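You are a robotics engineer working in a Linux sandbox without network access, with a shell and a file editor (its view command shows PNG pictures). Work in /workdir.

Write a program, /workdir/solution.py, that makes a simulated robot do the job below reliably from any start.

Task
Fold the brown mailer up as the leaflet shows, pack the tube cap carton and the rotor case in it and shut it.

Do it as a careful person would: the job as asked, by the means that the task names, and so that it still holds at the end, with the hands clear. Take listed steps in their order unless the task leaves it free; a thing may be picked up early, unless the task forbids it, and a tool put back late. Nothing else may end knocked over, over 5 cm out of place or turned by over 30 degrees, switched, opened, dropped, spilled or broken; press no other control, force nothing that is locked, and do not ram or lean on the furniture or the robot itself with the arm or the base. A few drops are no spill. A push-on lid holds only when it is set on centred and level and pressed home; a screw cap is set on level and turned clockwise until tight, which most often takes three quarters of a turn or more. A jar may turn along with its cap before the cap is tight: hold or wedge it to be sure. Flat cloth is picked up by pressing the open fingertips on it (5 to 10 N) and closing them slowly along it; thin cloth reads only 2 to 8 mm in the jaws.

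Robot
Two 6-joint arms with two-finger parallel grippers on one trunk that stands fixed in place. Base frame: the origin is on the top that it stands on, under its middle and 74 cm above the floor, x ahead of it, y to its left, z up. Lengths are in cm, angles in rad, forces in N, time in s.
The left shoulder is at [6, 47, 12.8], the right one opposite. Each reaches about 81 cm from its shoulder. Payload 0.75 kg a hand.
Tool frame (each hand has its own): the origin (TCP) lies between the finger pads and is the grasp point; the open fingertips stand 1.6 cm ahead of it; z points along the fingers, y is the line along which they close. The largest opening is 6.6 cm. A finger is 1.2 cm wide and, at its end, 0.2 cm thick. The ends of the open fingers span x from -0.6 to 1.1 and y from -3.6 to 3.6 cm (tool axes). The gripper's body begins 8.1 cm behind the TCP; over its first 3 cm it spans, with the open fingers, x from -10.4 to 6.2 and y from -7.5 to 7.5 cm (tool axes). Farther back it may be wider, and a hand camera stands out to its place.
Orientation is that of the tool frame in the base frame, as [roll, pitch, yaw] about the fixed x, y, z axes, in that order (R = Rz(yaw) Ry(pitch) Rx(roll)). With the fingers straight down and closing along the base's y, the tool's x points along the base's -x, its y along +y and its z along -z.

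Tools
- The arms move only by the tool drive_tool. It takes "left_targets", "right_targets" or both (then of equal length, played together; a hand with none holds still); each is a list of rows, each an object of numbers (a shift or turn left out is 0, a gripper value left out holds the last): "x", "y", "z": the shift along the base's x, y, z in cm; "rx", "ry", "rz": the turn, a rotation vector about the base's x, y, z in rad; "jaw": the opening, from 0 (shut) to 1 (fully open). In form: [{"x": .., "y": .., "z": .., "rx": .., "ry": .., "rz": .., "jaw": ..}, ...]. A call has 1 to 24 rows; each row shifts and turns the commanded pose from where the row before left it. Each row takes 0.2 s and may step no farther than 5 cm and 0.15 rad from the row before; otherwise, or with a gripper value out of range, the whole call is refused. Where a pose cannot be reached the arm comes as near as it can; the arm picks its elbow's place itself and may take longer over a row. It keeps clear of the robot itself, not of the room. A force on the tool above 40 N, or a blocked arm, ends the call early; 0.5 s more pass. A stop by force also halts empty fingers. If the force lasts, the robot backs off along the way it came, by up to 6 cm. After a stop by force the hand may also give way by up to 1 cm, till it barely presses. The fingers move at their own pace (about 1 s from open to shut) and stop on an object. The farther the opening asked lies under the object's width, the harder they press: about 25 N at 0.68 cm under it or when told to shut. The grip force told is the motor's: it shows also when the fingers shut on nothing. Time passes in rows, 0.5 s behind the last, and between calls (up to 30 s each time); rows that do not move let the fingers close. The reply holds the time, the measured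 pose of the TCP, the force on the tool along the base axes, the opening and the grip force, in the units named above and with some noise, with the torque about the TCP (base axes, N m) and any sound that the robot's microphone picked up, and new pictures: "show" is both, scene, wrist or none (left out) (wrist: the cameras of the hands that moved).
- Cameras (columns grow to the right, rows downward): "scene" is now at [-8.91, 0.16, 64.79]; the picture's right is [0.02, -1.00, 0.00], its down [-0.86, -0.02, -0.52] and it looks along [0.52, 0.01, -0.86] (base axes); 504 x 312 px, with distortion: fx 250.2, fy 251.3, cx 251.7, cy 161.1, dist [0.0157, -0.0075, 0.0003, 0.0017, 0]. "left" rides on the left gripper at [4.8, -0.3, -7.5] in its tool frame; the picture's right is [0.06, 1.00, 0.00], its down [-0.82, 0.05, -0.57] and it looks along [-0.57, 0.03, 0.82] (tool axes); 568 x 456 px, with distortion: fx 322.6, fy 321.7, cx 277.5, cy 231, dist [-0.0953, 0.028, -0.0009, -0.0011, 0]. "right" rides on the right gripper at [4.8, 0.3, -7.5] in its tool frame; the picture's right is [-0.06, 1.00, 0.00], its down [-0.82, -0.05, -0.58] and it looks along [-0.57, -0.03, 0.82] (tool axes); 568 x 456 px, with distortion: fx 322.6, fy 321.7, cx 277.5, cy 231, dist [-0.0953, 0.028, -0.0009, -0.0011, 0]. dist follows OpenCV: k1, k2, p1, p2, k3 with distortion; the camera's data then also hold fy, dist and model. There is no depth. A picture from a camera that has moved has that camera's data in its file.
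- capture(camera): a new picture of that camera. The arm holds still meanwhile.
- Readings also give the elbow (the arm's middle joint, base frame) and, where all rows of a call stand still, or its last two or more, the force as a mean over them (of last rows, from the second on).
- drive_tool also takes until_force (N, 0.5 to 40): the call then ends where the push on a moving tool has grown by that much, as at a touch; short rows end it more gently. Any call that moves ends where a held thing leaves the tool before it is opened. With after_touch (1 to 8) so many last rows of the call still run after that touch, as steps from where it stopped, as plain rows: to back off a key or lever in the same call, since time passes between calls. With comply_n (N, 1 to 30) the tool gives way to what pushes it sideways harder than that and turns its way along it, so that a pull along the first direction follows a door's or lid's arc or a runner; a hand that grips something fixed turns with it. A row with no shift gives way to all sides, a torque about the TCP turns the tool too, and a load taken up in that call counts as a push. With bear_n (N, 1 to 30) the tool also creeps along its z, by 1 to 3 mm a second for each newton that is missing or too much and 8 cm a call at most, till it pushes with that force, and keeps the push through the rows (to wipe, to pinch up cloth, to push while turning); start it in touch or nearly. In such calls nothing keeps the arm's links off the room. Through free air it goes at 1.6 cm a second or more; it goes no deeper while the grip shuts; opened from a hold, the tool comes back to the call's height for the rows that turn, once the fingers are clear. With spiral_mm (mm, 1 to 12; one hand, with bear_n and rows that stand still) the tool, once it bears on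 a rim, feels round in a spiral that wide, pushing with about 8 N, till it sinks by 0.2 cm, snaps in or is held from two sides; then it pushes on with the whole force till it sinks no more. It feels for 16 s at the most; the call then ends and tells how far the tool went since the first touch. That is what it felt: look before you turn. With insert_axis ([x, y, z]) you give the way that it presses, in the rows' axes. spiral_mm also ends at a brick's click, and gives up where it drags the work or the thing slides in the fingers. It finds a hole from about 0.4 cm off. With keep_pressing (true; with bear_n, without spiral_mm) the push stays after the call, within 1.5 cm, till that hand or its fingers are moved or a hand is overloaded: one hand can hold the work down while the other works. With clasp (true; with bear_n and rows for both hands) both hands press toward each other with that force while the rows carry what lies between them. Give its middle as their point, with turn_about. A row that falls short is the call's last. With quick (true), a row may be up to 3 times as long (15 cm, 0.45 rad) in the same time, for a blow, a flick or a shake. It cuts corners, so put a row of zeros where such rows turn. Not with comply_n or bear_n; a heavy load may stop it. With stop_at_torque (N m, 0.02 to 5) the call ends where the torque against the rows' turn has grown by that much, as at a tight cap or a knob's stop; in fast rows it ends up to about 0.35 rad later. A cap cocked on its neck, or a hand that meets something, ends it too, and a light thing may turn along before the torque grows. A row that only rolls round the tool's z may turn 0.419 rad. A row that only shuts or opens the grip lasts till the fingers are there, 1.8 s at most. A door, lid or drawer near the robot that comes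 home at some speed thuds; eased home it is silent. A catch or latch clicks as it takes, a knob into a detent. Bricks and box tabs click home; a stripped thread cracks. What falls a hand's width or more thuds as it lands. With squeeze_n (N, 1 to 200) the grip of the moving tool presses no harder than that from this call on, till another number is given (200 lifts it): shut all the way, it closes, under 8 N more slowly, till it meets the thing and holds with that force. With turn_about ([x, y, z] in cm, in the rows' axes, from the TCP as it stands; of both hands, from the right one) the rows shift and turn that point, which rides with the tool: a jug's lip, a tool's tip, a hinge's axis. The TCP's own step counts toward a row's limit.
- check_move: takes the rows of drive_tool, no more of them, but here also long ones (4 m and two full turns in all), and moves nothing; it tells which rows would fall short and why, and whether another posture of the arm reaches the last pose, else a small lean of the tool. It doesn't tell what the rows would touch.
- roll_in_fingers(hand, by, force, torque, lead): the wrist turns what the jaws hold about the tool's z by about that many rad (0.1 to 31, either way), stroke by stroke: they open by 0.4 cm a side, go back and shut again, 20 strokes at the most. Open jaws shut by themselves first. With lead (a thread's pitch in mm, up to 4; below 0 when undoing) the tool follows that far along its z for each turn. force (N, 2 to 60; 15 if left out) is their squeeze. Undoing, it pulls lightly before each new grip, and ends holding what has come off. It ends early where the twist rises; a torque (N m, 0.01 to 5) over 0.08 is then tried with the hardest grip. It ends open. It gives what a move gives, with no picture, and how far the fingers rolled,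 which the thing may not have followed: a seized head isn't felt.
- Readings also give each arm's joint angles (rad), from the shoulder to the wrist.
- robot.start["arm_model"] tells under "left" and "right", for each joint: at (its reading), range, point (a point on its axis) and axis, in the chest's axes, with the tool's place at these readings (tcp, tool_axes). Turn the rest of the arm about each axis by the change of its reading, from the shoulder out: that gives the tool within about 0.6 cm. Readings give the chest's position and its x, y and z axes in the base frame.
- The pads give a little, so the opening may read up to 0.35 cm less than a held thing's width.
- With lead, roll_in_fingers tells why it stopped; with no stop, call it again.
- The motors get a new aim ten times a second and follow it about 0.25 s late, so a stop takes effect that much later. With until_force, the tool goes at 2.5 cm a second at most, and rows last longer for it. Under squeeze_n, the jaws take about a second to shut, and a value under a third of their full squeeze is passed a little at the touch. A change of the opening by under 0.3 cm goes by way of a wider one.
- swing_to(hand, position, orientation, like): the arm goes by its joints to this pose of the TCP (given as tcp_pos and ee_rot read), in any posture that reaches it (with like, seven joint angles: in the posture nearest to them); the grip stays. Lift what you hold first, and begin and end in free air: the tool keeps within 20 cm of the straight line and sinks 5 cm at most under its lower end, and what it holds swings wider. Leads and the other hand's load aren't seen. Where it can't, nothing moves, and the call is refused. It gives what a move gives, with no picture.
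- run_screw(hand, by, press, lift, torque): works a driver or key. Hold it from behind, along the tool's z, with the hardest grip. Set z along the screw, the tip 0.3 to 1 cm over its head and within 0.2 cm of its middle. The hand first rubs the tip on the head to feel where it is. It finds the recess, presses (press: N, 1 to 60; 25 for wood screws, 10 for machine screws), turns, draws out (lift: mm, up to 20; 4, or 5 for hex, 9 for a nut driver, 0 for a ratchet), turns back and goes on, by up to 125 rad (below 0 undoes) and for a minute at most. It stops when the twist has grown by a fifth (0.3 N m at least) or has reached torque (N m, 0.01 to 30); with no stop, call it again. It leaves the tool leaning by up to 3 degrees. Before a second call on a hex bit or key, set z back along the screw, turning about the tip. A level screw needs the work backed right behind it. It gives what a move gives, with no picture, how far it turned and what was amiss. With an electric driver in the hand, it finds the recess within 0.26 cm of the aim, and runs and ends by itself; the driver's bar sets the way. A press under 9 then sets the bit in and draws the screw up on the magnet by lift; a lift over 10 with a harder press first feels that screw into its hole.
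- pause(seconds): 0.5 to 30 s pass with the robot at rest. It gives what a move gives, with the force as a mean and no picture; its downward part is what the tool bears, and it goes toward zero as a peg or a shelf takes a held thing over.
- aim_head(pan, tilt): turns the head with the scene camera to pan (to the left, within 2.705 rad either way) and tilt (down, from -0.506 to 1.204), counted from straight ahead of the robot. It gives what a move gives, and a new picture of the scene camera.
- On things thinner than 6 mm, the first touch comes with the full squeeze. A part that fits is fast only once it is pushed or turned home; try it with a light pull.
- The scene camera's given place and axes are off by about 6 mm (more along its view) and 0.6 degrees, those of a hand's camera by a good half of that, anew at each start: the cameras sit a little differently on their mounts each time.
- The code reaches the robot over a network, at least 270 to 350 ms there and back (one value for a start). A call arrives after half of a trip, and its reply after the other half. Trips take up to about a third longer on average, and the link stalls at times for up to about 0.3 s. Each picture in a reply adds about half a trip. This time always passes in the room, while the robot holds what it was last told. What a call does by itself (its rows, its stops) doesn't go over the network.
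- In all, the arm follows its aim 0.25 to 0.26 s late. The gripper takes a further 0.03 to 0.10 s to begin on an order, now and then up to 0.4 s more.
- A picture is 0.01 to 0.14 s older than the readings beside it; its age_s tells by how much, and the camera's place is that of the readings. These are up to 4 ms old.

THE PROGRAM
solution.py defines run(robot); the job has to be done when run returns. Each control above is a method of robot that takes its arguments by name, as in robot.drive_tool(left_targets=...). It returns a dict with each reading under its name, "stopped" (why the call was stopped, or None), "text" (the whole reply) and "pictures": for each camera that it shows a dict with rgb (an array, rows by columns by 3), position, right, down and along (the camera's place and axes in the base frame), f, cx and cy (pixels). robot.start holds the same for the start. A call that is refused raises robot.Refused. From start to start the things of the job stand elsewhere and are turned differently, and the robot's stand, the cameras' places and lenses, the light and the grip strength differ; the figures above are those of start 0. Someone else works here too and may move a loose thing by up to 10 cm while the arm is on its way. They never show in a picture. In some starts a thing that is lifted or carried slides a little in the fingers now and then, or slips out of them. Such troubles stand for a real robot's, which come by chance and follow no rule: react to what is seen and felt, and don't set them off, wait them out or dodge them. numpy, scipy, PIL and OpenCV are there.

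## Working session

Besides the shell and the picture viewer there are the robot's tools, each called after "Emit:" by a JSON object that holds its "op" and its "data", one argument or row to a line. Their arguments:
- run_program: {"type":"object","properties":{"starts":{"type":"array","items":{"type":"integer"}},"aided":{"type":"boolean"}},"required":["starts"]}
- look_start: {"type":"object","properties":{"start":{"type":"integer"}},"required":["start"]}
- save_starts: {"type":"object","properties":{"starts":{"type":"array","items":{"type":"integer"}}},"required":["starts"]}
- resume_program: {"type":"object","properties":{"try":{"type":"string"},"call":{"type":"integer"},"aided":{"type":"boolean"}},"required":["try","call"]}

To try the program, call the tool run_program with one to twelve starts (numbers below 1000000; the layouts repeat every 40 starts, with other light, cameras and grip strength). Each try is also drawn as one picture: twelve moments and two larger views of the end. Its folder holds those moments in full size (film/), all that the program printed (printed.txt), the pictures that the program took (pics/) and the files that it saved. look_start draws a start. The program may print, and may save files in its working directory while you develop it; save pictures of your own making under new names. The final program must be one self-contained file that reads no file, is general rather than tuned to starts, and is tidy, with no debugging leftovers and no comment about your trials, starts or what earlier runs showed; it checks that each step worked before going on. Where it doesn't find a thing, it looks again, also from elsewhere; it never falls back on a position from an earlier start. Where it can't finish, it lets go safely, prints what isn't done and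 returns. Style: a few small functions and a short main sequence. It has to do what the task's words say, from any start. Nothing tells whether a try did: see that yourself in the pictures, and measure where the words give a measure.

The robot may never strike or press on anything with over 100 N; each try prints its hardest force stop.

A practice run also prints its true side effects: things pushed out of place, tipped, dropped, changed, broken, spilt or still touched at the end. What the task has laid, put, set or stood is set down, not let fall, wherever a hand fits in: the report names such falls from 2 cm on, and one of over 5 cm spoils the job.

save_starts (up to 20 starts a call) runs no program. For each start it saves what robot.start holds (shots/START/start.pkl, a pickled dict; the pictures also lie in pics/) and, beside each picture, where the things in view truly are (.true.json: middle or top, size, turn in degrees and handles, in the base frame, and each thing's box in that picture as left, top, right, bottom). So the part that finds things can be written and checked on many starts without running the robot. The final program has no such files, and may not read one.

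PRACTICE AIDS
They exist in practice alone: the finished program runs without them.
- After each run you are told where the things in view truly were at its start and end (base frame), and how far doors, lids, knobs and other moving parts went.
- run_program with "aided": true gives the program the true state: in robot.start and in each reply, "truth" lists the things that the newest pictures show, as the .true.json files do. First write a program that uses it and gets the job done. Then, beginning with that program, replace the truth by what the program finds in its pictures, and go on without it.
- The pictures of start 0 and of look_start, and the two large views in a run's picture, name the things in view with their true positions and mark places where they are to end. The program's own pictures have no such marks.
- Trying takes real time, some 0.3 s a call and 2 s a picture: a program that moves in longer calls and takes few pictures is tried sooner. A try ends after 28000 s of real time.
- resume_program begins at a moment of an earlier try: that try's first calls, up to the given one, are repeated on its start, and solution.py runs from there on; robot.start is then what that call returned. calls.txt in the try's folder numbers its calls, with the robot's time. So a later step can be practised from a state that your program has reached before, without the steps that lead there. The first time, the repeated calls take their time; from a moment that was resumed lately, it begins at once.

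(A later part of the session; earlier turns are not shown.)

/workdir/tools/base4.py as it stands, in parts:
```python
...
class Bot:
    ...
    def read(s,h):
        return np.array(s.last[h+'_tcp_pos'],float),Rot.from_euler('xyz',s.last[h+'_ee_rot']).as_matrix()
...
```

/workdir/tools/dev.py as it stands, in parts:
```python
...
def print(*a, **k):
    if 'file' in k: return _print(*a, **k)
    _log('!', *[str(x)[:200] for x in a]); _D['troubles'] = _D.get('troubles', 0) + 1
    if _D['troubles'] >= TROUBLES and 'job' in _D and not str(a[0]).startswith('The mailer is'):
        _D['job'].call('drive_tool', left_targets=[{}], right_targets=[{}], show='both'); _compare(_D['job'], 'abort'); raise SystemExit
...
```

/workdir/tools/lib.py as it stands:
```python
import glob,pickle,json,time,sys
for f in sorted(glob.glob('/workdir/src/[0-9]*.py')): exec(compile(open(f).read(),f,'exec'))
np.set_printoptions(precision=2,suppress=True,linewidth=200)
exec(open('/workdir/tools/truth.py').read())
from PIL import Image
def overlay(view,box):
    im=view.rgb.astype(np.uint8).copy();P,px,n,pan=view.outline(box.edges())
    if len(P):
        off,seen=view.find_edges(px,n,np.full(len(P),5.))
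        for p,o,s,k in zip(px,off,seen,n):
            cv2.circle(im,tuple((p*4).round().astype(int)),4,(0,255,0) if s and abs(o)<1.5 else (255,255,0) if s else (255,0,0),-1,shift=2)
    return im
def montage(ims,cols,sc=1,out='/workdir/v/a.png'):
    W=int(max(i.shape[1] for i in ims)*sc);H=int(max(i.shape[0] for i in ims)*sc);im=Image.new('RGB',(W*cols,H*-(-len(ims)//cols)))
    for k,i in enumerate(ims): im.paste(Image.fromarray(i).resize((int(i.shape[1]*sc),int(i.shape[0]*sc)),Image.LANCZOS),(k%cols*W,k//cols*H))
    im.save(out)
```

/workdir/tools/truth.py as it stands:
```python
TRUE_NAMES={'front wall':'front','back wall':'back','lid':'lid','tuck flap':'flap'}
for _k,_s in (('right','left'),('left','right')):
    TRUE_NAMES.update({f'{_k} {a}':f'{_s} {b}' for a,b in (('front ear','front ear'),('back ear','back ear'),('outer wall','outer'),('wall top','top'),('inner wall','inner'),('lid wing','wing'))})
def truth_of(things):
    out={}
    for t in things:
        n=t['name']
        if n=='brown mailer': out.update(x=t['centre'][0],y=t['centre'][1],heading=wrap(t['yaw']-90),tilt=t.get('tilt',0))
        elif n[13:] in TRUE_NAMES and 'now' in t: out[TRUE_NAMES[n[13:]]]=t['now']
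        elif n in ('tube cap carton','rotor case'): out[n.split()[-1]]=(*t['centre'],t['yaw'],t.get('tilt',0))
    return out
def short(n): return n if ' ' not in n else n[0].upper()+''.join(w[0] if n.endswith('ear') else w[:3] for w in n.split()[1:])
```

```bash
cd /workdir; ls runs | tail -13; cat tools/prof.py | head -40; awk '/^== 17/{f=1} f' runs/079_start72/log.txt | cut -c1-260 | head -120
```

```text
078_start73
079_start40
079_start41
079_start42
079_start44
079_start55
079_start72
079_start74
079_start75
079_start76
079_start77
079_start78
079_start79
"""prof.py RUN a-b [hand]: side profile (u,z) of true lid/flap and measured fingertips"""
exec(open('/workdir/tools/lib.py').read())
d=glob.glob(f'/workdir/runs/{sys.argv[1]}')[0];a,b=map(int,sys.argv[2].split('-'));hand=(sys.argv+['right'])[3]
T={}
for n in range(a,b+1):
    s=pickle.load(open(f'{d}/snap{n:03d}.pkl','rb'));r=s['reply'];T.update(truth_of(r['truth']))
    m=Mailer();m.state={**s['box'],**{k:v for k,v in T.items() if k in s['box']}}
    q=read_joints(r,hand)+s['errors'][CAMERA_SLOTS[hand]][:6];p,R=forward(hand,q);w=r[hand+'_grip_width']
    out=f"{n} back {m['back']:.0f}/{s['box']['back']:.0f} lid {m['lid']:.0f} flap {m['flap']:.0f} w {w:.2f} F {np.round(np.array(r[hand+'_contact_force'])@m.axes,0)}"
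    for k in (1,-1):
        t=m.from_base(p+R@[0,k*w/2,1.6])
        for pan,u0 in (('flap',-20.98),('lid',-20.98)):
            Rr,sh=m.place(pan);l=(t-sh)@Rr
            if (pan=='flap')==(k==1): out+=f" | {pan} r={abs(l[0]-u0):.1f} gap={-l[2]:.2f}"
    print(out)
== 17 shut_lid right from call 316 t=969 clock 08:55:15
317 973s approach<hold l[0.5 12.7 15.9] lag[0.1 0.1 -0.1] F3 w0.00 
318 975s approach<hold l[-0. 8.2 13.2] lag[0. 0.2 0.1] F2 w0.00 
   #82 glance 0.82 at 26.1,-1.2,-4 agree 0.82 clear 55 err -1.13,-0.10,0.9 flap=60(+4) Rtop=82(+8)
319 978s hold<shut_lid l[-0. 8.2 6.2] lag[-0. 0.2 -0.1] F16 w0.00 
320 980s hold<shut_lid l[-0. 8.2 6.2] lag[0.1 0.2 -0.1] F22 w0.00 
321 982s approach<shut_lid r[0.6 -13.5 20.2] lag[0.1 -0.1 -0.1] F6 w4.99 
322 984s approach<shut_lid r[-4.6 -7.7 21.3] lag[-0. 0.1 0.1] F6 w4.99 
323 987s approach<shut_lid r[-11.8 -2.8 22.5] lag[-0. -0.1 0.1] F7 w4.99 
324 988s approach<shut_lid r[-12.8 -2.3 22.6] lag[-0. -0.1 0.2] F8 w4.99 
   #83 glance 0.84 at 26.1,-1.0,-4 agree 0.87 clear 53 err -1.10,0.14,0.8 Rtop=82(+8) Rinn=97(-7)
325 991s shut_lid<_shut r[-6.9 -1.4 17.5] lag[-0.3 0.1 0.2] F8 w4.53 
     spy back=88 lid=-8 flap=65
326 994s shut_lid<_shut r[-1.1 -1.5 14.7] lag[-0.4 0.1 -0.2] F3 w5.05 
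     spy lid=20 flap=92
327 997s shut_lid<_shut r[0.7 -1.5 11.6] lag[-0. -0.1 -0.1] F6 w5.05 
     spy lid=43 flap=100
328 1000s shut_lid<_shut r[1.3 -1.5 10. ] lag[-0. -0.1 -0.4] F8 w3.72 
     spy lid=58 flap=91
329 1003s shut_lid<_shut r[1.8 -1.5 8.4] lag[-0.2 -0.1 -0.4] F8 w3.84 
     spy lid=69 flap=82
330 1005s shut_lid<_shut r[2.1 -1.6 7.4] lag[-0.2 -0.1 -0.5] F8 w4.25 
     spy lid=76 flap=73
331 1008s shut_lid<_shut r[4.2 -0.4 5.7] lag[-0.2 -0.2 0.5] F9 w5.67 
     spy lid=86 flap=48
332 1010s shut_lid<_shut r[4.2 -0.4 5.7] lag[-0.2 -0.2 0.5] F10 w5.64 
     spy flap=43
333 1012s release<shut_lid r[4.7 -1.3 13.6] lag[0.2 -0. -0.1] F4 w5.64 
334 1014s release<shut_lid r[4.7 -1.3 16.1] lag[0.2 -0. 0.1] F3 w5.64 
335 1016s release<shut_lid l[-0.6 12.7 7.3] lag[-0. 0.1 -0. ] F5 w0.00 
336 1017s release<shut_lid l[-0.6 12.7 12.3] lag[-0. 0.2 -0.2] F4 w0.00 
337 1020s look_from<survey l[0.5 17.7 16.6] lag[-0.1 0.1 -0.1] F4 w6.60 r[6. -7.1 18.5] lag[0.1 -0.1 0. ] F8 w6.60 
338 1022s look_from<survey l[1.3 22.1 19. ] lag[0. 0. 0.] F4 w6.60 r[5.9 -13.2 19.6] lag[0. -0. 0.] F6 w6.60 
339 1025s look_from<survey l[1.3 22.1 19. ] lag[0. 0. 0.1] F3 w6.60 r[4.6 -19.1 19.2] lag[0.1 0. -0. ] F5 w6.60 
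340 1026s look_from<survey l[1.3 22.1 19. ] lag[0. 0. 0.2] F3 w6.60 r[4.4 -19.8 19. ] lag[-0.1 0. -0. ] F5 w6.60 
   #92 follow 0.91 at 25.3,-0.9,6 agree 0.95 clear 45 err -1.11,-0.06,0.1 back=91 lid=51 flap=48(+2) Rtop=82(+8) Rinn=97(-7)
! shut_lid (right) did not take.
341 1030s approach<hold l[2.5 12.2 16.2] lag[-0.1 0. -0.1] F2 w0.00 
342 1032s approach<hold l[0. 8.2 13.2] lag[0. 0. 0.2] F4 w0.00 
   #93 glance 0.99 at 25.3,-0.9,7 agree 0.99 clear 5 err -1.13,-0.07,0.6 Rtop=82(+8)
343 1035s hold<shut_lid l[0. 8.1 6.2] lag[0. 0.2 -0.1] F12 w0.00 
344 1037s hold<shut_lid l[0. 8.1 6.2] lag[0. 0.2 -0.1] F21 w0.00 
345 1039s approach<pinch r[0.7 -18.1 15.9] lag[-0.1 0. 0. ] F5 w4.99 
346 1042s approach<pinch r[0.9 -16. 14.1] lag[-0.1 0.1 0.1] F5 w4.99 
347 1044s approach<pinch r[2.6 -14.5 13. ] lag[-0. -0.1 -0.1] F3 w4.99 
348 1046s approach<pinch r[5.8 -14.1 12. ] lag[-0.1 0.1 -0. ] F6 w4.99 
349 1049s approach<pinch r[8.4 -14.7 11. ] lag[-0.1 0. 0. ] F6 w4.99 
   #94 glance 0.97 at 25.5,-0.8,6 agree 0.97 clear 11 err -1.02,0.15,-0.1 Rtop=82(+8)
350 1051s pinch<open_lid r[6. -5. 11.6] lag[-0.2 -0.1 -0.1] F5 w4.99 
351 1053s grip<pinch r[6. -5. 11.6] lag[-0. -0. -0.1] F5 w0.19 
352 1055s carry<open_lid r[-1. -5. 15.8] lag[0.1 -0.1 -0.1] F9 w0.19 
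     spy back=83 lid=17 flap=82
353 1058s carry<open_lid r[-8.5 -5. 13.6] lag[-0.2 -0. 0.2] F4 w0.19 
     spy lid=41 flap=96 tilt 44
354 1061s carry<open_lid r[-5.2 -5. 16.8] lag[-0.2 0. 0.2] F3 w0.19 
     spy lid=18 flap=69 tilt 14
355 1062s carry<open_lid r[-3.9 -5. 17.5] lag[-0. 0. 0.1] F3 w0.19 
     spy lid=11 flap=57 tilt 4
356 1065s release<open_lid r[-2. -15.2 18.9] lag[-0. 0.1 0.1] F5 w2.48 
357 1066s release<open_lid r[-2. -16.7 18.9] lag[0. 0.1 0.2] F5 w2.48 
358 1069s open_lid<shut_lid r[-3.6 -16.8 17.4] lag[0.1 -0. 0. ] F3 w6.57 
     spy lid=10
359 1072s open_lid<shut_lid r[-3.3 -17.9 16.5] lag[0.1 -0.1 0.1] F4 w6.57 
     spy
360 1074s open_lid<shut_lid r[-1.3 -19.3 17. ] lag[0.1 -0.1 -0. ] F2 w6.57 
     spy
361 1077s open_lid<shut_lid r[1.4 -20.5 19. ] lag[0.2 -0.1 0. ] F2 w6.57 
     spy
362 1079s approach<shut_lid r[0.2 -14.5 20.7] lag[0. -0. 0.1] F5 w4.46 
363 1082s approach<shut_lid r[-2.3 -8.3 22.1] lag[-0. -0.1 -0. ] F7 w4.46 
364 1084s approach<shut_lid r[-6.5 -2.2 23.4] lag[-0.1 -0. 0.1] F7 w4.46 
365 1086s approach<shut_lid r[-6.5 -2.2 23.4] lag[-0.1 -0. 0.1] F5 w4.46 
   #103 glance 0.94 at 24.6,-0.8,5 agree 0.99 clear 4 err -1.48,0.05,0.4 back=83(+10) lid=10(-15) flap=56(+9) Rtop=83(+7)
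366 1088s shut_lid<_shut r[-2. -1.5 15.8] lag[-0. -0.1 0.1] F7 w4.87 
     spy lid=24 flap=65
367 1091s shut_lid<_shut r[0.4 -1.5 12.3] lag[-0.1 -0.1 -0.2] F7 w5.08 
     spy lid=47 flap=85
368 1095s shut_lid<_shut r[1.1 -1.5 10.4] lag[-0.1 -0.1 -0.2] F8 w3.88 
     spy lid=62 flap=81
369 1097s shut_lid<_shut r[1.7 -1.5 8.7] lag[-0.2 -0.2 -0.4] F9 w3.69 
     spy back=85 lid=74 flap=78
370 1100s shut_lid<_shut r[2.1 -1.6 7.4] lag[-0.1 -0.1 -0.4] F3 w4.37 
     spy back=87 lid=80 flap=71
371 1104s shut_lid<_shut r[4.2 -0.4 5.7] lag[0. -0.1 0.5] F10 w5.61 
     spy back=91 lid=86 flap=47
372 1105s shut_lid<_shut r[4.2 -0.4 5.7] lag[0. -0.1 0.5] F12 w5.58 
     spy flap=45
373 1108s release<shut_lid r[4.9 -1.3 13.6] lag[-0. -0.1 -0.1] F3 w5.61 
374 1109s release<shut_lid r[4.9 -1.3 16.1] lag[0.1 -0.1 0.2] F6 w5.61 
375 1111s release<shut_lid l[0.2 12.8 7.3] lag[0. 0.3 -0.1] F6 w0.00 
376 1112s release<shut_lid l[0.2 12.8 12.3] lag[0.2 0.2 -0.2] F4 w0.00 
377 1115s look_from<survey l[3.6 16.3 16.3] lag[0.1 0. -0. ] F4 w6.60 r[5.8 -7.7 18.8] lag[-0.1 0.1 0. ] F9 w6.60 
378 1118s look_from<survey l[6.4 21.2 19. ] lag[0.1 -0.2 0. ] F3 w6.60 r[4.9 -14.3 19.8] lag[0. 0.1 0. ] F6 w6.60 
379 1120s look_from<survey l[6.4 21.2 19. ] lag[0.1 -0.2 0.1] F4 w6.60 r[2.5 -20.6 19. ] lag[-0.1 0.1 -0. ] F5 w6.60 
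380 1121s look_from<survey l[6.4 21.2 19. ] lag[0.1 -0.2 0.1] F4 w6.60 r[2.5 -20.6 19. ] lag[-0.1 0.1 -0.1] F5 w6.60 
   #111 follow 0.94 at 24.0,-0.5,11 agree 0.95 clear 46 err -1.15,-0.05,-0.2 lid=51 flap=48 Rtop=83(+7) Rinn=97(-7)
! shut_lid (right) did not take.
381 1125s approach<hold l[3.8 11.5 15.9] lag[-0. 0. -0.1] F3 w0.00 
382 1127s approach<hold l[0. 8.2 13.2] lag[0.1 0.2 -0. ] F3 w0.00 
   #112 glance 0.97 at 24.1,-0.4,11 agree 0.98 clear 6 err -1.11,0.10,0.4 Rtop=83(+7)
383 1130s hold<shut_lid l[-0. 8.1 6.2] lag[-0. 0.6 -1. ] F1 w0.00 
384 1132s hold<shut_lid l[-0. 8.1 6.2] lag[0.1 1.3 -2.2] F1 w0.00 
! shut_lid (right): the left hand did not come down on the card.
385 1134s release<let_go l[0.1 11.6 8.7] lag[-0.1 0.1 -0.2] F2 w2.01 
386 1135s release<let_go l[0.1 11.6 11.2] lag[-0.1 0.1 -0.1] F3 w2.01 
387 1137s release<let_go r[0.3 -22.6 26.5] lag[0.1 0. 0.1] F4 w6.60 
388 1140s look_from<survey l[5.1 14.6 15.7] lag[0.1 0.1 -0. ] F4 w6.57 r[0.7 -21.2 19. ] lag[0.1 -0.1 -0.1] F3 w6.60 
389 1142s look_from<survey l[9. 20. 19.] lag[-0.1 0.1 -0. ] F4 w6.57 r[0.7 -21.2 19. ] lag[0.1 -0.1 -0.1] F3 w6.60 
   #113 follow 0.95 at 24.0,-0.6,11 agree 0.95 clear 45 err -1.18,-0.06,-0.2 Rtop=83(+7) Rinn=97(-7)
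! shut_lid (right) did not take.
390 1146s approach<hold l[3.8 11.5 15.9] lag[0.1 0.1 -0.1] F3 w0.00 
391 1149s approach<hold l[-0. 8.2 13.2] lag[0.1 0.2 -0. ] F4 w0.00 
   #114 glance 0.97 at 24.1,-0.4,11 agree 0.98 clear 6 err -1.14,0.07,0.3 Rtop=83(+7)
392 1151s hold<shut_lid l[-0. 8.2 6.2] lag[-0. 0.6 -1.1] F2 w0.00 
393 1153s hold<shut_lid l[-0. 8.2 6.2] lag[0.2 1.3 -2.1] F1 w0.00 
! shut_lid (right): the left hand did not come down on the card.
394 1156s release<let_go l[0.2 11.5 8.7] lag[-0. 0.1 -0.2] F3 w2.01 
395 1157s release<let_go l[0.2 11.5 11.2] lag[0. 0.1 -0.2] F3 w2.01 
396 1159s release<let_go r[0.6 -22.7 26.4] lag[0.2 -0.1 0. ] F3 w6.60 
397 1161s look_from<survey l[5.1 14.6 15.8] lag[-0. 0.1 0.1] F4 w6.60 r[0.8 -21.1 19. ] lag[0.1 -0.1 0.3] F3 w6.60 
```

```bash
cd /workdir; python3 tools/prof.py 079_start72 324-332; python3 tools/prof.py 079_start72 365-371; for s in 40 44 55 75 77 78; do echo S$s; awk '/^== 17/{f=1} f' runs/079_start$s/log.txt | grep -A1 -E 'shut_lid<_shut|#.*(glance|follow)' | grep -v '^--' | cut -c1-170 | grep -E 'spy|#|shut_lid<_shut' | head -20; done
```

```text
S40
   #81 glance 0.77 at 26.3,-0.8,-3 agree 0.77 clear 68 err 0.07,-0.11,-0.6 Linn=86(+4) Rtop=81(+9)
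   #82 glance 0.82 at 26.0,-0.6,-3 agree 0.85 clear 62 err -0.17,0.20,-0.8 Linn=86(+4) Rtop=81(+9) Rinn=98(-8)
315 939s shut_lid<_shut r[-7.9 -1.4 17.6] lag[-0.2 0.1 0.1] F6 w4.58 
     spy lid=-11 flap=65
316 941s shut_lid<_shut r[-1.7 -1.5 15.2] lag[-0.3 0. -0. ] F5 w5.00 
     spy lid=20 flap=84
317 944s shut_lid<_shut r[0.5 -1.5 11.9] lag[-0.1 -0. -0.2] F5 w5.05 
     spy lid=40 flap=103
318 947s shut_lid<_shut r[1.2 -1.5 10.2] lag[0.2 -0.3 -0.4] F9 w3.88 stopped in row 8 (right hand): the held thing left the tool; the commanded pose is now the measured o
     spy lid=53 flap=120
319 950s shut_lid<_shut l[0.2 8. 6.2] lag[-0. -0.1 0.1] F22 w0.00 r[1.7 -1.5 8.7] lag[0.1 -0.3 -0.4] F6 w3.98 
     spy back=90 lid=61 flap=126
320 954s shut_lid<_shut l[0.2 8. 6.2] lag[-0. -0.1 0.1] F25 w0.00 r[2.1 -1.6 7.4] lag[0.1 -0.2 -0.3] F5 w4.05 
     spy lid=71 flap=128
321 955s shut_lid<_shut l[0.2 8. 6.2] lag[-0. -0.1 0.1] F23 w0.00 r[2.1 -1.6 7.4] lag[0. -0.2 -0.3] F6 w4.10 
     spy
322 958s shut_lid<_shut r[4.2 -0.4 5.7] lag[-0.2 -0.3 -0.1] F7 w5.65 
     spy lid=91 flap=88
323 960s shut_lid<_shut r[4.2 -0.4 5.7] lag[-0.2 -0.3 -0.1] F11 w5.65 
     spy
S44
   #102 glance 0.83 at 25.8,-0.7,2 agree 0.84 clear 52 err -0.06,0.14,0.4 back=88 flap=61(+5) Rtop=81(+9)
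   #103 glance 0.86 at 25.7,-0.4,2 agree 0.88 clear 48 err -0.28,0.39,0.1 Rtop=81(+9) Rinn=98(-8)
382 1195s shut_lid<_shut r[-6.7 -1.4 17.5] lag[-0.2 0.2 -0.1] F7 w4.58 
     spy lid=-8 flap=70
383 1198s shut_lid<_shut r[-1.1 -1.5 14.7] lag[-0.2 0.1 -0.1] F4 w4.99 
     spy lid=23 flap=85
384 1201s shut_lid<_shut r[0.7 -1.5 11.6] lag[0. -0. -0.2] F5 w5.06 
     spy lid=41 flap=104
385 1204s shut_lid<_shut r[1.3 -1.5 10. ] lag[0.3 -0.2 -0.3] F1 w3.74 stopped in row 8 (right hand): the held thing left the tool; the commanded pose is now the measured 
     spy lid=52 flap=123
386 1208s shut_lid<_shut l[0.1 7.9 6.2] lag[0. 0.2 -0.1] F18 w0.00 r[1.8 -1.5 8.5] lag[0.3 -0.2 -0.5] F6 w4.10 
     spy back=90 lid=65
387 1211s shut_lid<_shut l[0.1 7.9 6.2] lag[0.1 0.1 -0.1] F18 w0.00 r[2.1 -1.6 7.4] lag[0.1 -0.2 -0.4] F4 w4.26 
     spy lid=72
388 1214s shut_lid<_shut r[4.2 -0.4 5.7] lag[-0. -0.3 -0. ] F6 w5.57 
     spy front=83 lid=91 flap=88
389 1216s shut_lid<_shut r[4.2 -0.4 5.7] lag[-0. -0.3 -0. ] F8 w5.57 
     spy
   #112 follow 0.94 at 25.9,-0.9,2 agree 0.94 clear 43 err -0.13,0.03,-0.1 lid=80 flap=96(-12) Rtop=82(+8) Rinn=98(-8)
S55
   #98 glance 0.85 at 26.0,-0.6,3 agree 0.85 clear 44 err 0.06,-0.02,0.6 Lwin=89(-4) Ltop=85(+5) Linn=94(-4) Rtop=81(+9)
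   #99 glance 0.85 at 26.1,-0.5,2 agree 0.86 clear 57 err 0.15,0.18,0.4 Lwin=89(-4) Ltop=85(+5) Linn=94(-4) Rtop=81(+9) Rinn=98(-8)
379 1128s shut_lid<_shut r[-8. -1.4 17.6] lag[-0.2 0. -0. ] F6 w4.54 
     spy lid=-10 flap=66
380 1131s shut_lid<_shut r[-1.7 -1.5 15.2] lag[-0.1 0.1 0. ] F4 w4.96 
     spy back=88 lid=20 flap=78
381 1134s shut_lid<_shut r[0.5 -1.5 11.9] lag[0.1 -0.1 -0.2] F4 w5.10 
     spy lid=39 flap=101
382 1137s shut_lid<_shut r[1.2 -1.5 10.2] lag[0.4 -0.4 -0.3] F7 w3.98 stopped in row 8 (right hand): the held thing left the tool; the commanded pose is now the measured 
     spy lid=49 flap=116
383 1140s shut_lid<_shut l[-0.1 8.1 6.2] lag[0.1 0.1 0.1] F21 w0.00 r[1.7 -1.5 8.7] lag[0.1 -0.3 -0.3] F7 w3.67 
     spy back=91 lid=58 flap=129
384 1144s shut_lid<_shut l[-0.1 8.1 6.2] lag[0.1 0. 0.1] F21 w0.00 r[2.1 -1.6 7.4] lag[0.1 -0.2 -0.4] F5 w4.34 
     spy lid=70 flap=123
385 1145s shut_lid<_shut l[-0.1 8.1 6.2] lag[0.1 0. 0.1] F20 w0.00 r[2.1 -1.6 7.4] lag[0.1 -0.2 -0.5] F4 w4.33 
     spy
386 1148s shut_lid<_shut r[4.2 -0.4 5.7] lag[-0.4 -0.2 -0.2] F8 w5.61 
     spy lid=91 flap=88
387 1149s shut_lid<_shut r[4.2 -0.4 5.7] lag[-0.4 -0.2 -0.2] F8 w5.61 
     spy
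S75
   #76 glance 0.84 at 26.4,-0.8,3 agree 0.84 clear 48 err -0.40,-0.64,-0.4 Rtop=81(+9)
   #77 glance 0.85 at 26.3,-0.6,3 agree 0.86 clear 52 err -0.50,-0.28,-0.2 Rtop=81(+9) Rinn=98(-8)
305 951s shut_lid<_shut r[-7.6 -1.4 17.6] lag[-0.2 0.1 -0. ] F8 w4.58 
     spy lid=-12 flap=65
306 953s shut_lid<_shut r[-1.7 -1.5 15.2] lag[-0.2 0.2 0. ] F4 w4.99 
     spy lid=18 flap=80
307 956s shut_lid<_shut r[0.5 -1.5 11.9] lag[0.1 -0. -0.2] F6 w5.04 
     spy lid=39 flap=102
308 959s shut_lid<_shut r[1.2 -1.5 10.2] lag[0.3 -0.4 -0.2] F1 w3.72 stopped in row 8 (right hand): the held thing left the tool; the commanded pose is now the measured o
     spy lid=47 flap=122
309 962s shut_lid<_shut l[0.1 7.9 6.2] lag[-0.1 0. 0. ] F24 w0.00 r[1.7 -1.5 8.7] lag[0.2 -0.2 -0.5] F4 w3.62 
     spy back=91 lid=60 flap=131
310 966s shut_lid<_shut l[0.1 7.9 6.2] lag[-0.1 0. 0. ] F23 w0.00 r[2.1 -1.6 7.4] lag[-0. -0.2 -0.5] F7 w4.30 
     spy lid=69 flap=126
311 967s shut_lid<_shut l[0.1 7.9 6.2] lag[-0.1 0. 0. ] F23 w0.00 r[2.1 -1.6 7.4] lag[-0.1 -0.2 -0.7] F7 w4.32 
     spy lid=71
312 970s shut_lid<_shut r[4.2 -0.4 5.7] lag[-0.1 -0.2 -0.3] F9 w5.62 
     spy lid=91 flap=88
313 972s shut_lid<_shut r[4.2 -0.4 5.7] lag[-0.1 -0.2 -0.3] F7 w5.59 
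     spy
S77
   #75 glance 0.75 at 26.3,-1.0,2 agree 0.77 clear 64 err 0.27,-0.19,-0.5 Ltop=84(+6) Linn=96(-6) Rtop=84(+6)
   #76 glance 0.82 at 26.1,-0.7,2 agree 0.83 clear 67 err 0.12,0.07,0.3 Ltop=87(+3) Linn=92(-2) Rtop=84(+6) Rinn=96(-6)
305 930s shut_lid<_shut r[-8. -1.4 17.6] lag[-0.2 -0. 0.1] F9 w4.49 
     spy back=86 lid=-11 flap=63
306 933s shut_lid<_shut r[-1.7 -1.5 15.2] lag[-0. 0.1 0.1] F7 w4.88 
     spy lid=22 flap=76
307 936s shut_lid<_shut r[0.5 -1.5 11.9] lag[0. -0. -0.1] F6 w5.03 
     spy lid=39 flap=102
308 939s shut_lid<_shut r[1.2 -1.5 10.2] lag[0.5 -0.3 -0.2] F7 w3.98 stopped in row 8 (right hand): the held thing left the tool; the commanded pose is now the measured o
     spy lid=49 flap=115
309 942s shut_lid<_shut l[0.1 7.9 6.2] lag[-0.1 -0.1 -0. ] F21 w0.00 r[1.7 -1.5 8.7] lag[0.1 -0.4 -0.4] F7 w3.59 
     spy back=89 lid=61 flap=130
310 945s shut_lid<_shut l[0.1 7.9 6.2] lag[-0. -0.1 -0. ] F21 w0.00 r[2.1 -1.6 7.4] lag[0. -0.3 -0.4] F5 w4.10 
     spy back=91 lid=69
311 946s shut_lid<_shut l[0.1 7.9 6.2] lag[0. -0.1 -0. ] F23 w0.00 r[2.1 -1.6 7.4] lag[0. -0.3 -0.5] F4 w4.68 
     spy flap=122
312 949s shut_lid<_shut r[4.2 -0.4 5.7] lag[-0.3 -0.3 -0.2] F9 w5.62 
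     spy lid=90 flap=89
313 951s shut_lid<_shut r[4.2 -0.4 5.7] lag[-0.3 -0.3 -0.3] F12 w5.62 
     spy
S78
   #87 glance 0.80 at 26.5,-0.6,-1 agree 0.80 clear 61 err -0.26,-0.22,0.6 Ltop=82(+8) Linn=97(-7) Rtop=81(+9)
   #88 glance 0.85 at 26.5,-0.4,-2 agree 0.86 clear 56 err -0.28,0.08,0.3 Ltop=84(+6) Linn=95(-5) Rtop=81(+9) Rinn=98(-8)
351 1064s shut_lid<_shut r[-7. -1.4 17.5] lag[-0.3 -0. 0.1] F6 w4.54 
     spy back=87 lid=-8 flap=67
352 1067s shut_lid<_shut r[-1.1 -1.5 14.7] lag[-0.2 0. -0.2] F3 w5.06 
     spy lid=24 flap=87
353 1070s shut_lid<_shut r[0.7 -1.5 11.6] lag[-0.1 -0.1 -0.2] F7 w5.06 
     spy lid=39 flap=106
354 1073s shut_lid<_shut r[1.3 -1.5 10. ] lag[0.1 -0.2 -0.2] F8 w3.71 
     spy lid=50 flap=123
355 1076s shut_lid<_shut r[1.8 -1.5 8.4] lag[0.2 -0.2 -0.1] F7 w3.84 
     spy lid=64
356 1078s shut_lid<_shut r[2.1 -1.6 7.4] lag[0.3 -0.2 -0.2] F5 w4.42 
     spy lid=71 flap=114
357 1081s shut_lid<_shut r[4.2 -0.4 5.7] lag[0.1 -0.2 -0.1] F7 w5.63 
     spy front=85 lid=91 flap=88
358 1083s shut_lid<_shut r[4.2 -0.4 5.7] lag[0.1 -0.2 -0.1] F11 w5.60 
     spy
   #97 follow 0.95 at 26.6,-0.6,-2 agree 0.94 clear 41 back=91 lid=91(-6) Ltop=85(+5) Linn=95(-5) Rtop=81(+9) Rinn=98(-8)Traceback (most recent call last):
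  File "/workdir/tools/prof.py", line 6, in <module>
    s=pickle.load(open(f'{d}/snap{n:03d}.pkl','rb'));r=s['reply'];T.update(truth_of(r['truth']))
                  ~~~~^^^^^^^^^^^^^^^^^^^^^^^^^^^^^
FileNotFoundError: [Errno 2] No such file or directory: '/workdir/runs/079_start72/snap324.pkl'
Traceback (most recent call last):
  File "/workdir/tools/prof.py", line 6, in <module>
    s=pickle.load(open(f'{d}/snap{n:03d}.pkl','rb'));r=s['reply'];T.update(truth_of(r['truth']))
                  ~~~~^^^^^^^^^^^^^^^^^^^^^^^^^^^^^
FileNotFoundError: [Errno 2] No such file or directory: '/workdir/runs/079_start72/snap365.pkl'
```

```bash
cd /workdir; python3 tools/prof.py 079_start72 83-92; echo; python3 tools/prof.py 079_start40 82-92; echo; python3 tools/prof.py 079_start78 88-96;  cat tools/show.py | head -30; sed -n 1,60p src/1_model.py
```

```text
83 back 86/87 lid -30 flap 60 w 4.99 F [ 0. -7. -3.] | flap r=7.7 gap=4.08 | lid r=9.7 gap=-0.37
84 back 88/89 lid -8 flap 65 w 4.53 F [-2. -8. -2.] | flap r=2.0 gap=0.86 | lid r=2.3 gap=2.85
85 back 88/89 lid 20 flap 92 w 5.05 F [-0. -1.  3.] | flap r=1.8 gap=-0.42 | lid r=2.0 gap=2.76
86 back 88/89 lid 43 flap 100 w 5.05 F [-2. -6.  1.] | flap r=2.5 gap=-0.84 | lid r=3.9 gap=1.58
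87 back 88/89 lid 58 flap 91 w 3.72 F [-5. -6.  1.] | flap r=2.6 gap=-0.83 | lid r=2.9 gap=0.18
88 back 88/89 lid 69 flap 82 w 3.84 F [-4. -7.  1.] | flap r=2.8 gap=-0.96 | lid r=2.8 gap=-0.10
89 back 88/89 lid 76 flap 73 w 4.25 F [-5. -7.  0.] | flap r=2.9 gap=-1.01 | lid r=2.9 gap=-0.19
90 back 88/89 lid 86 flap 48 w 5.67 F [3. 4. 8.] | flap r=2.7 gap=0.72 | lid r=3.1 gap=-0.36
91 back 88/89 lid 86 flap 43 w 5.64 F [ 2.  2. 10.] | flap r=2.7 gap=0.54 | lid r=3.1 gap=-0.36
92 back 91/89 lid 51 flap 48 w 6.60 F [4. 1. 2.] | flap r=6.8 gap=5.65 | lid r=4.9 gap=4.72

82 back 86/86 lid -30 flap 59 w 4.70 F [ 0. -6. -2.] | flap r=8.5 gap=2.74 | lid r=8.9 gap=-1.77
83 back 86/89 lid -11 flap 65 w 4.58 F [-3. -6. -1.] | flap r=2.9 gap=0.35 | lid r=2.5 gap=1.90
84 back 86/89 lid 20 flap 84 w 5.00 F [0. 2. 5.] | flap r=3.1 gap=0.12 | lid r=0.9 gap=1.51
85 back 86/89 lid 40 flap 103 w 5.05 F [-2. -4.  1.] | flap r=3.4 gap=0.00 | lid r=3.2 gap=0.74
86 back 86/89 lid 53 flap 120 w 3.88 F [6. 6. 4.] | flap r=3.4 gap=0.22 | lid r=3.3 gap=-0.01
87 back 90/89 lid 61 flap 126 w 3.98 F [-2. -5.  2.] | flap r=3.3 gap=0.04 | lid r=3.9 gap=0.23
88 back 91/89 lid 71 flap 128 w 4.05 F [-2. -4.  2.] | flap r=3.0 gap=0.10 | lid r=4.3 gap=0.17
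89 back 91/89 lid 71 flap 128 w 4.10 F [-4. -4.  1.] | flap r=3.1 gap=0.10 | lid r=4.4 gap=0.16
90 back 91/89 lid 91 flap 88 w 5.65 F [3. 5. 4.] | flap r=0.1 gap=1.48 | lid r=3.9 gap=0.11
91 back 91/89 lid 91 flap 88 w 5.65 F [3. 6. 8.] | flap r=0.1 gap=1.48 | lid r=3.9 gap=0.09
92 back 91/89 lid 90 flap 89 w 6.60 F [-0.  0.  2.] | flap r=13.2 gap=-4.99 | lid r=1.6 gap=13.22

88 back 85/87 lid -30 flap 60 w 4.99 F [-0. -7. -3.] | flap r=8.1 gap=3.16 | lid r=9.3 gap=-1.22
89 back 87/89 lid -8 flap 67 w 4.54 F [-2. -6. -2.] | flap r=2.9 gap=0.33 | lid r=2.2 gap=1.82
90 back 87/89 lid 24 flap 87 w 5.06 F [-1. -3.  2.] | flap r=2.9 gap=-0.03 | lid r=1.6 gap=1.52
91 back 87/89 lid 39 flap 106 w 5.06 F [-3. -6. -0.] | flap r=3.8 gap=-0.12 | lid r=3.4 gap=0.52
92 back 87/89 lid 50 flap 123 w 3.71 F [-4. -7.  2.] | flap r=3.6 gap=0.17 | lid r=3.4 gap=-0.16
93 back 87/89 lid 64 flap 122 w 3.84 F [-2. -6.  3.] | flap r=3.4 gap=0.20 | lid r=3.5 gap=-0.12
94 back 87/89 lid 71 flap 114 w 4.42 F [-1. -3.  3.] | flap r=3.5 gap=0.20 | lid r=3.8 gap=-0.14
95 back 87/89 lid 91 flap 88 w 5.63 F [3. 6. 2.] | flap r=1.1 gap=2.09 | lid r=3.2 gap=-0.40
96 back 87/89 lid 91 flap 88 w 5.60 F [4. 8. 7.] | flap r=1.1 gap=2.06 | lid r=3.2 gap=-0.42
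"""show.py RUN n[cams] ... : overlay of the belief at snapshot time; e.g. 17l 18lrs"""
exec(open('/workdir/tools/lib.py').read())
d=glob.glob(f'/workdir/runs/{sys.argv[1]}')[0];ims=[];sc=1;cols=3
for a in sys.argv[2:]:
    if a[0]=='x': sc=float(a[1:]);continue
    if a[0]=='c': cols=int(a[1:]);continue
    n,c=re.match(r'(\d+)(\w*)',a).groups();s=pickle.load(open(f'{d}/snap{int(n):03d}.pkl','rb'));b=Mailer();b.state=s['box']
    for cam in sorted(s['reply']['pictures']):
        if not c or cam[0] in c:
            v=View(cam,s['reply'],s['errors'],s['table']);im=v.rgb.astype(np.uint8) if 'n' in c else overlay(v,b);im=np.ascontiguousarray(im);cv2.putText(im,f'{n}{cam[0]}',(3,14),0,.5,(255,0,0),1);ims.append(im)
montage(ims,min(cols,len(ims)),sc)
"""Folds the brown mailer as its leaflet shows, packs the carton and the case in it and shuts it.

Lengths are in cm and forces in N. Fold and lean angles are in degrees, joint angles in rad.
Moves are given in the mailer's frame: u towards its front wall, v to the left, z up.
"""
import re
from typing import NamedTuple

import cv2
import numpy as np
from numpy.linalg import norm
from scipy.ndimage import uniform_filter1d
from scipy.spatial.transform import Rotation

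U, V, Z = np.eye(3)
SIDE = {'left': 1, 'right': -1}
OTHER = {'left': 'right', 'right': 'left'}


class Trouble(Exception):
    """A step cannot go on as it was planned."""


# ---------------------------------------------------------------- geometry

def cos(degrees):
    return np.cos(np.radians(degrees))


def sin(degrees):
    return np.sin(np.radians(degrees))


def tan(degrees):
    return np.tan(np.radians(degrees))


def unit(vector):
    return np.asarray(vector, float) / norm(vector)


def spin(vector):
    """The rotation matrix of a rotation vector."""
    return cv2.Rodrigues(np.asarray(vector, float))[0]


def turn(axis, degrees):
    return spin(axis * np.radians(degrees))


def rotvec(rotation):
    return Rotation.from_matrix(rotation).as_rotvec()


def wrap(degrees):
    return (degrees + 180) % 360 - 180


def bearing(vectors):
    return np.degrees(np.arctan2(vectors[..., 1], vectors[..., 0]))
```

```bash
cd /workdir; cat > tools/pose.py <<'EOF'
"""pose.py RUN a-b: true pose of the mailer per snapshot vs belief"""
exec(open('/workdir/tools/lib.py').read())
d=glob.glob(f'/workdir/runs/{sys.argv[1]}')[0];a,b=map(int,sys.argv[2].split('-'))
T={}
for n in range(a,b+1):
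    s=pickle.load(open(f'{d}/snap{n:03d}.pkl','rb'));r=s['reply'];T.update(truth_of(r['truth']))
    print(n,s['tag'][:22].ljust(22),'true',*[f"{T.get(k,0):.2f}" for k in ('x','y','heading')],'bel',*[f"{s['box'][k]:.2f}" for k in ('x','y','heading')],'|',*[f"{k}={T[k]:.0f}" for k in ('front','back','lid','flap','left wing','right wing','tilt') if k in T])
EOF
python3 tools/pose.py 079_start72 81-93; python3 tools/pose.py 079_start40 80-91; python3 tools/show.py 079_start72 83r 86r 87r 88r 89r 90r x.6 c3
```

```text
81 look_from<survey       true 27.20 -1.10 -5.00 bel 25.95 -0.41 -2.29 | left wing=89 right wing=93 tilt=0
82 approach<hold          true 27.20 -1.10 -5.00 bel 26.10 -1.17 -4.42 | front=91 back=86 lid=-30 flap=60 left wing=89 right wing=93 tilt=0
83 approach<shut_lid      true 27.20 -1.10 -5.00 bel 26.07 -1.20 -4.08 | front=91 back=86 lid=-30 flap=60 left wing=89 right wing=93 tilt=0
84 shut_lid<_shut         true 27.30 -1.10 -5.00 bel 26.10 -0.96 -4.22 | front=91 back=88 lid=-8 flap=65 left wing=89 right wing=93 tilt=0
85 shut_lid<_shut         true 27.80 -1.30 -4.00 bel 26.10 -0.96 -4.22 | front=91 back=88 lid=20 flap=92 left wing=89 right wing=93 tilt=0
86 shut_lid<_shut         true 27.00 -1.30 -6.00 bel 26.10 -0.96 -4.22 | front=91 back=88 lid=43 flap=100 left wing=89 right wing=93 tilt=0
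87 shut_lid<_shut         true 25.20 -1.30 0.00 bel 26.10 -0.96 -4.22 | front=91 back=88 lid=58 flap=91 left wing=89 right wing=93 tilt=0
88 shut_lid<_shut         true 24.70 -1.50 1.00 bel 26.10 -0.96 -4.22 | front=91 back=88 lid=69 flap=82 left wing=89 right wing=93 tilt=0
89 shut_lid<_shut         true 24.60 -1.50 1.00 bel 26.10 -0.96 -4.22 | front=91 back=88 lid=76 flap=73 left wing=89 right wing=93 tilt=0
90 shut_lid<_shut         true 25.70 -0.60 3.00 bel 26.10 -0.96 -4.22 | front=91 back=88 lid=86 flap=48 left wing=89 right wing=93 tilt=0
91 shut_lid<_shut         true 25.70 -0.60 3.00 bel 26.10 -0.96 -4.22 | front=91 back=88 lid=86 flap=43 left wing=89 right wing=93 tilt=0
92 look_from<survey       true 26.40 -0.80 6.00 bel 26.10 -0.96 -4.22 | front=91 back=91 lid=51 flap=48 left wing=89 right wing=93 tilt=0
93 approach<hold          true 26.40 -0.80 6.00 bel 25.29 -0.86 6.10 | front=91 back=91 lid=51 flap=48 left wing=89 right wing=93 tilt=0
80 look_from<survey       true 26.20 -0.70 -2.00 bel 26.04 -0.31 -1.81 | left wing=90 right wing=92 tilt=0
81 approach<hold          true 26.20 -0.70 -2.00 bel 26.16 -0.76 -2.99 | front=90 back=86 lid=-30 flap=59 left wing=90 right wing=92 tilt=0
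82 approach<shut_lid      true 26.20 -0.80 -2.00 bel 26.27 -0.81 -2.64 | front=90 back=86 lid=-30 flap=59 left wing=90 right wing=92 tilt=0
83 shut_lid<_shut         true 26.20 -0.80 -2.00 bel 26.03 -0.60 -2.80 | front=90 back=86 lid=-11 flap=65 left wing=90 right wing=92 tilt=0
84 shut_lid<_shut         true 26.20 -0.80 -2.00 bel 26.03 -0.60 -2.80 | front=90 back=86 lid=20 flap=84 left wing=90 right wing=92 tilt=0
85 shut_lid<_shut         true 26.20 -0.80 -2.00 bel 26.03 -0.60 -2.80 | front=90 back=86 lid=40 flap=103 left wing=90 right wing=92 tilt=0
86 shut_lid<_shut         true 26.20 -0.80 -2.00 bel 26.03 -0.60 -2.80 | front=90 back=86 lid=53 flap=120 left wing=90 right wing=92 tilt=0
87 shut_lid<_shut         true 26.20 -0.80 -2.00 bel 26.03 -0.60 -2.80 | front=90 back=90 lid=61 flap=126 left wing=90 right wing=92 tilt=0
88 shut_lid<_shut         true 26.20 -0.80 -2.00 bel 26.03 -0.60 -2.80 | front=90 back=91 lid=71 flap=128 left wing=90 right wing=92 tilt=0
89 shut_lid<_shut         true 26.20 -0.80 -2.00 bel 26.03 -0.60 -2.80 | front=90 back=91 lid=71 flap=128 left wing=90 right wing=92 tilt=0
90 shut_lid<_shut         true 26.20 -0.80 -2.00 bel 26.03 -0.60 -2.80 | front=89 back=91 lid=91 flap=88 left wing=90 right wing=92 tilt=0
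91 shut_lid<_shut         true 26.20 -0.80 -2.00 bel 26.03 -0.60 -2.80 | front=89 back=91 lid=91 flap=88 left wing=90 right wing=92 tilt=0
```

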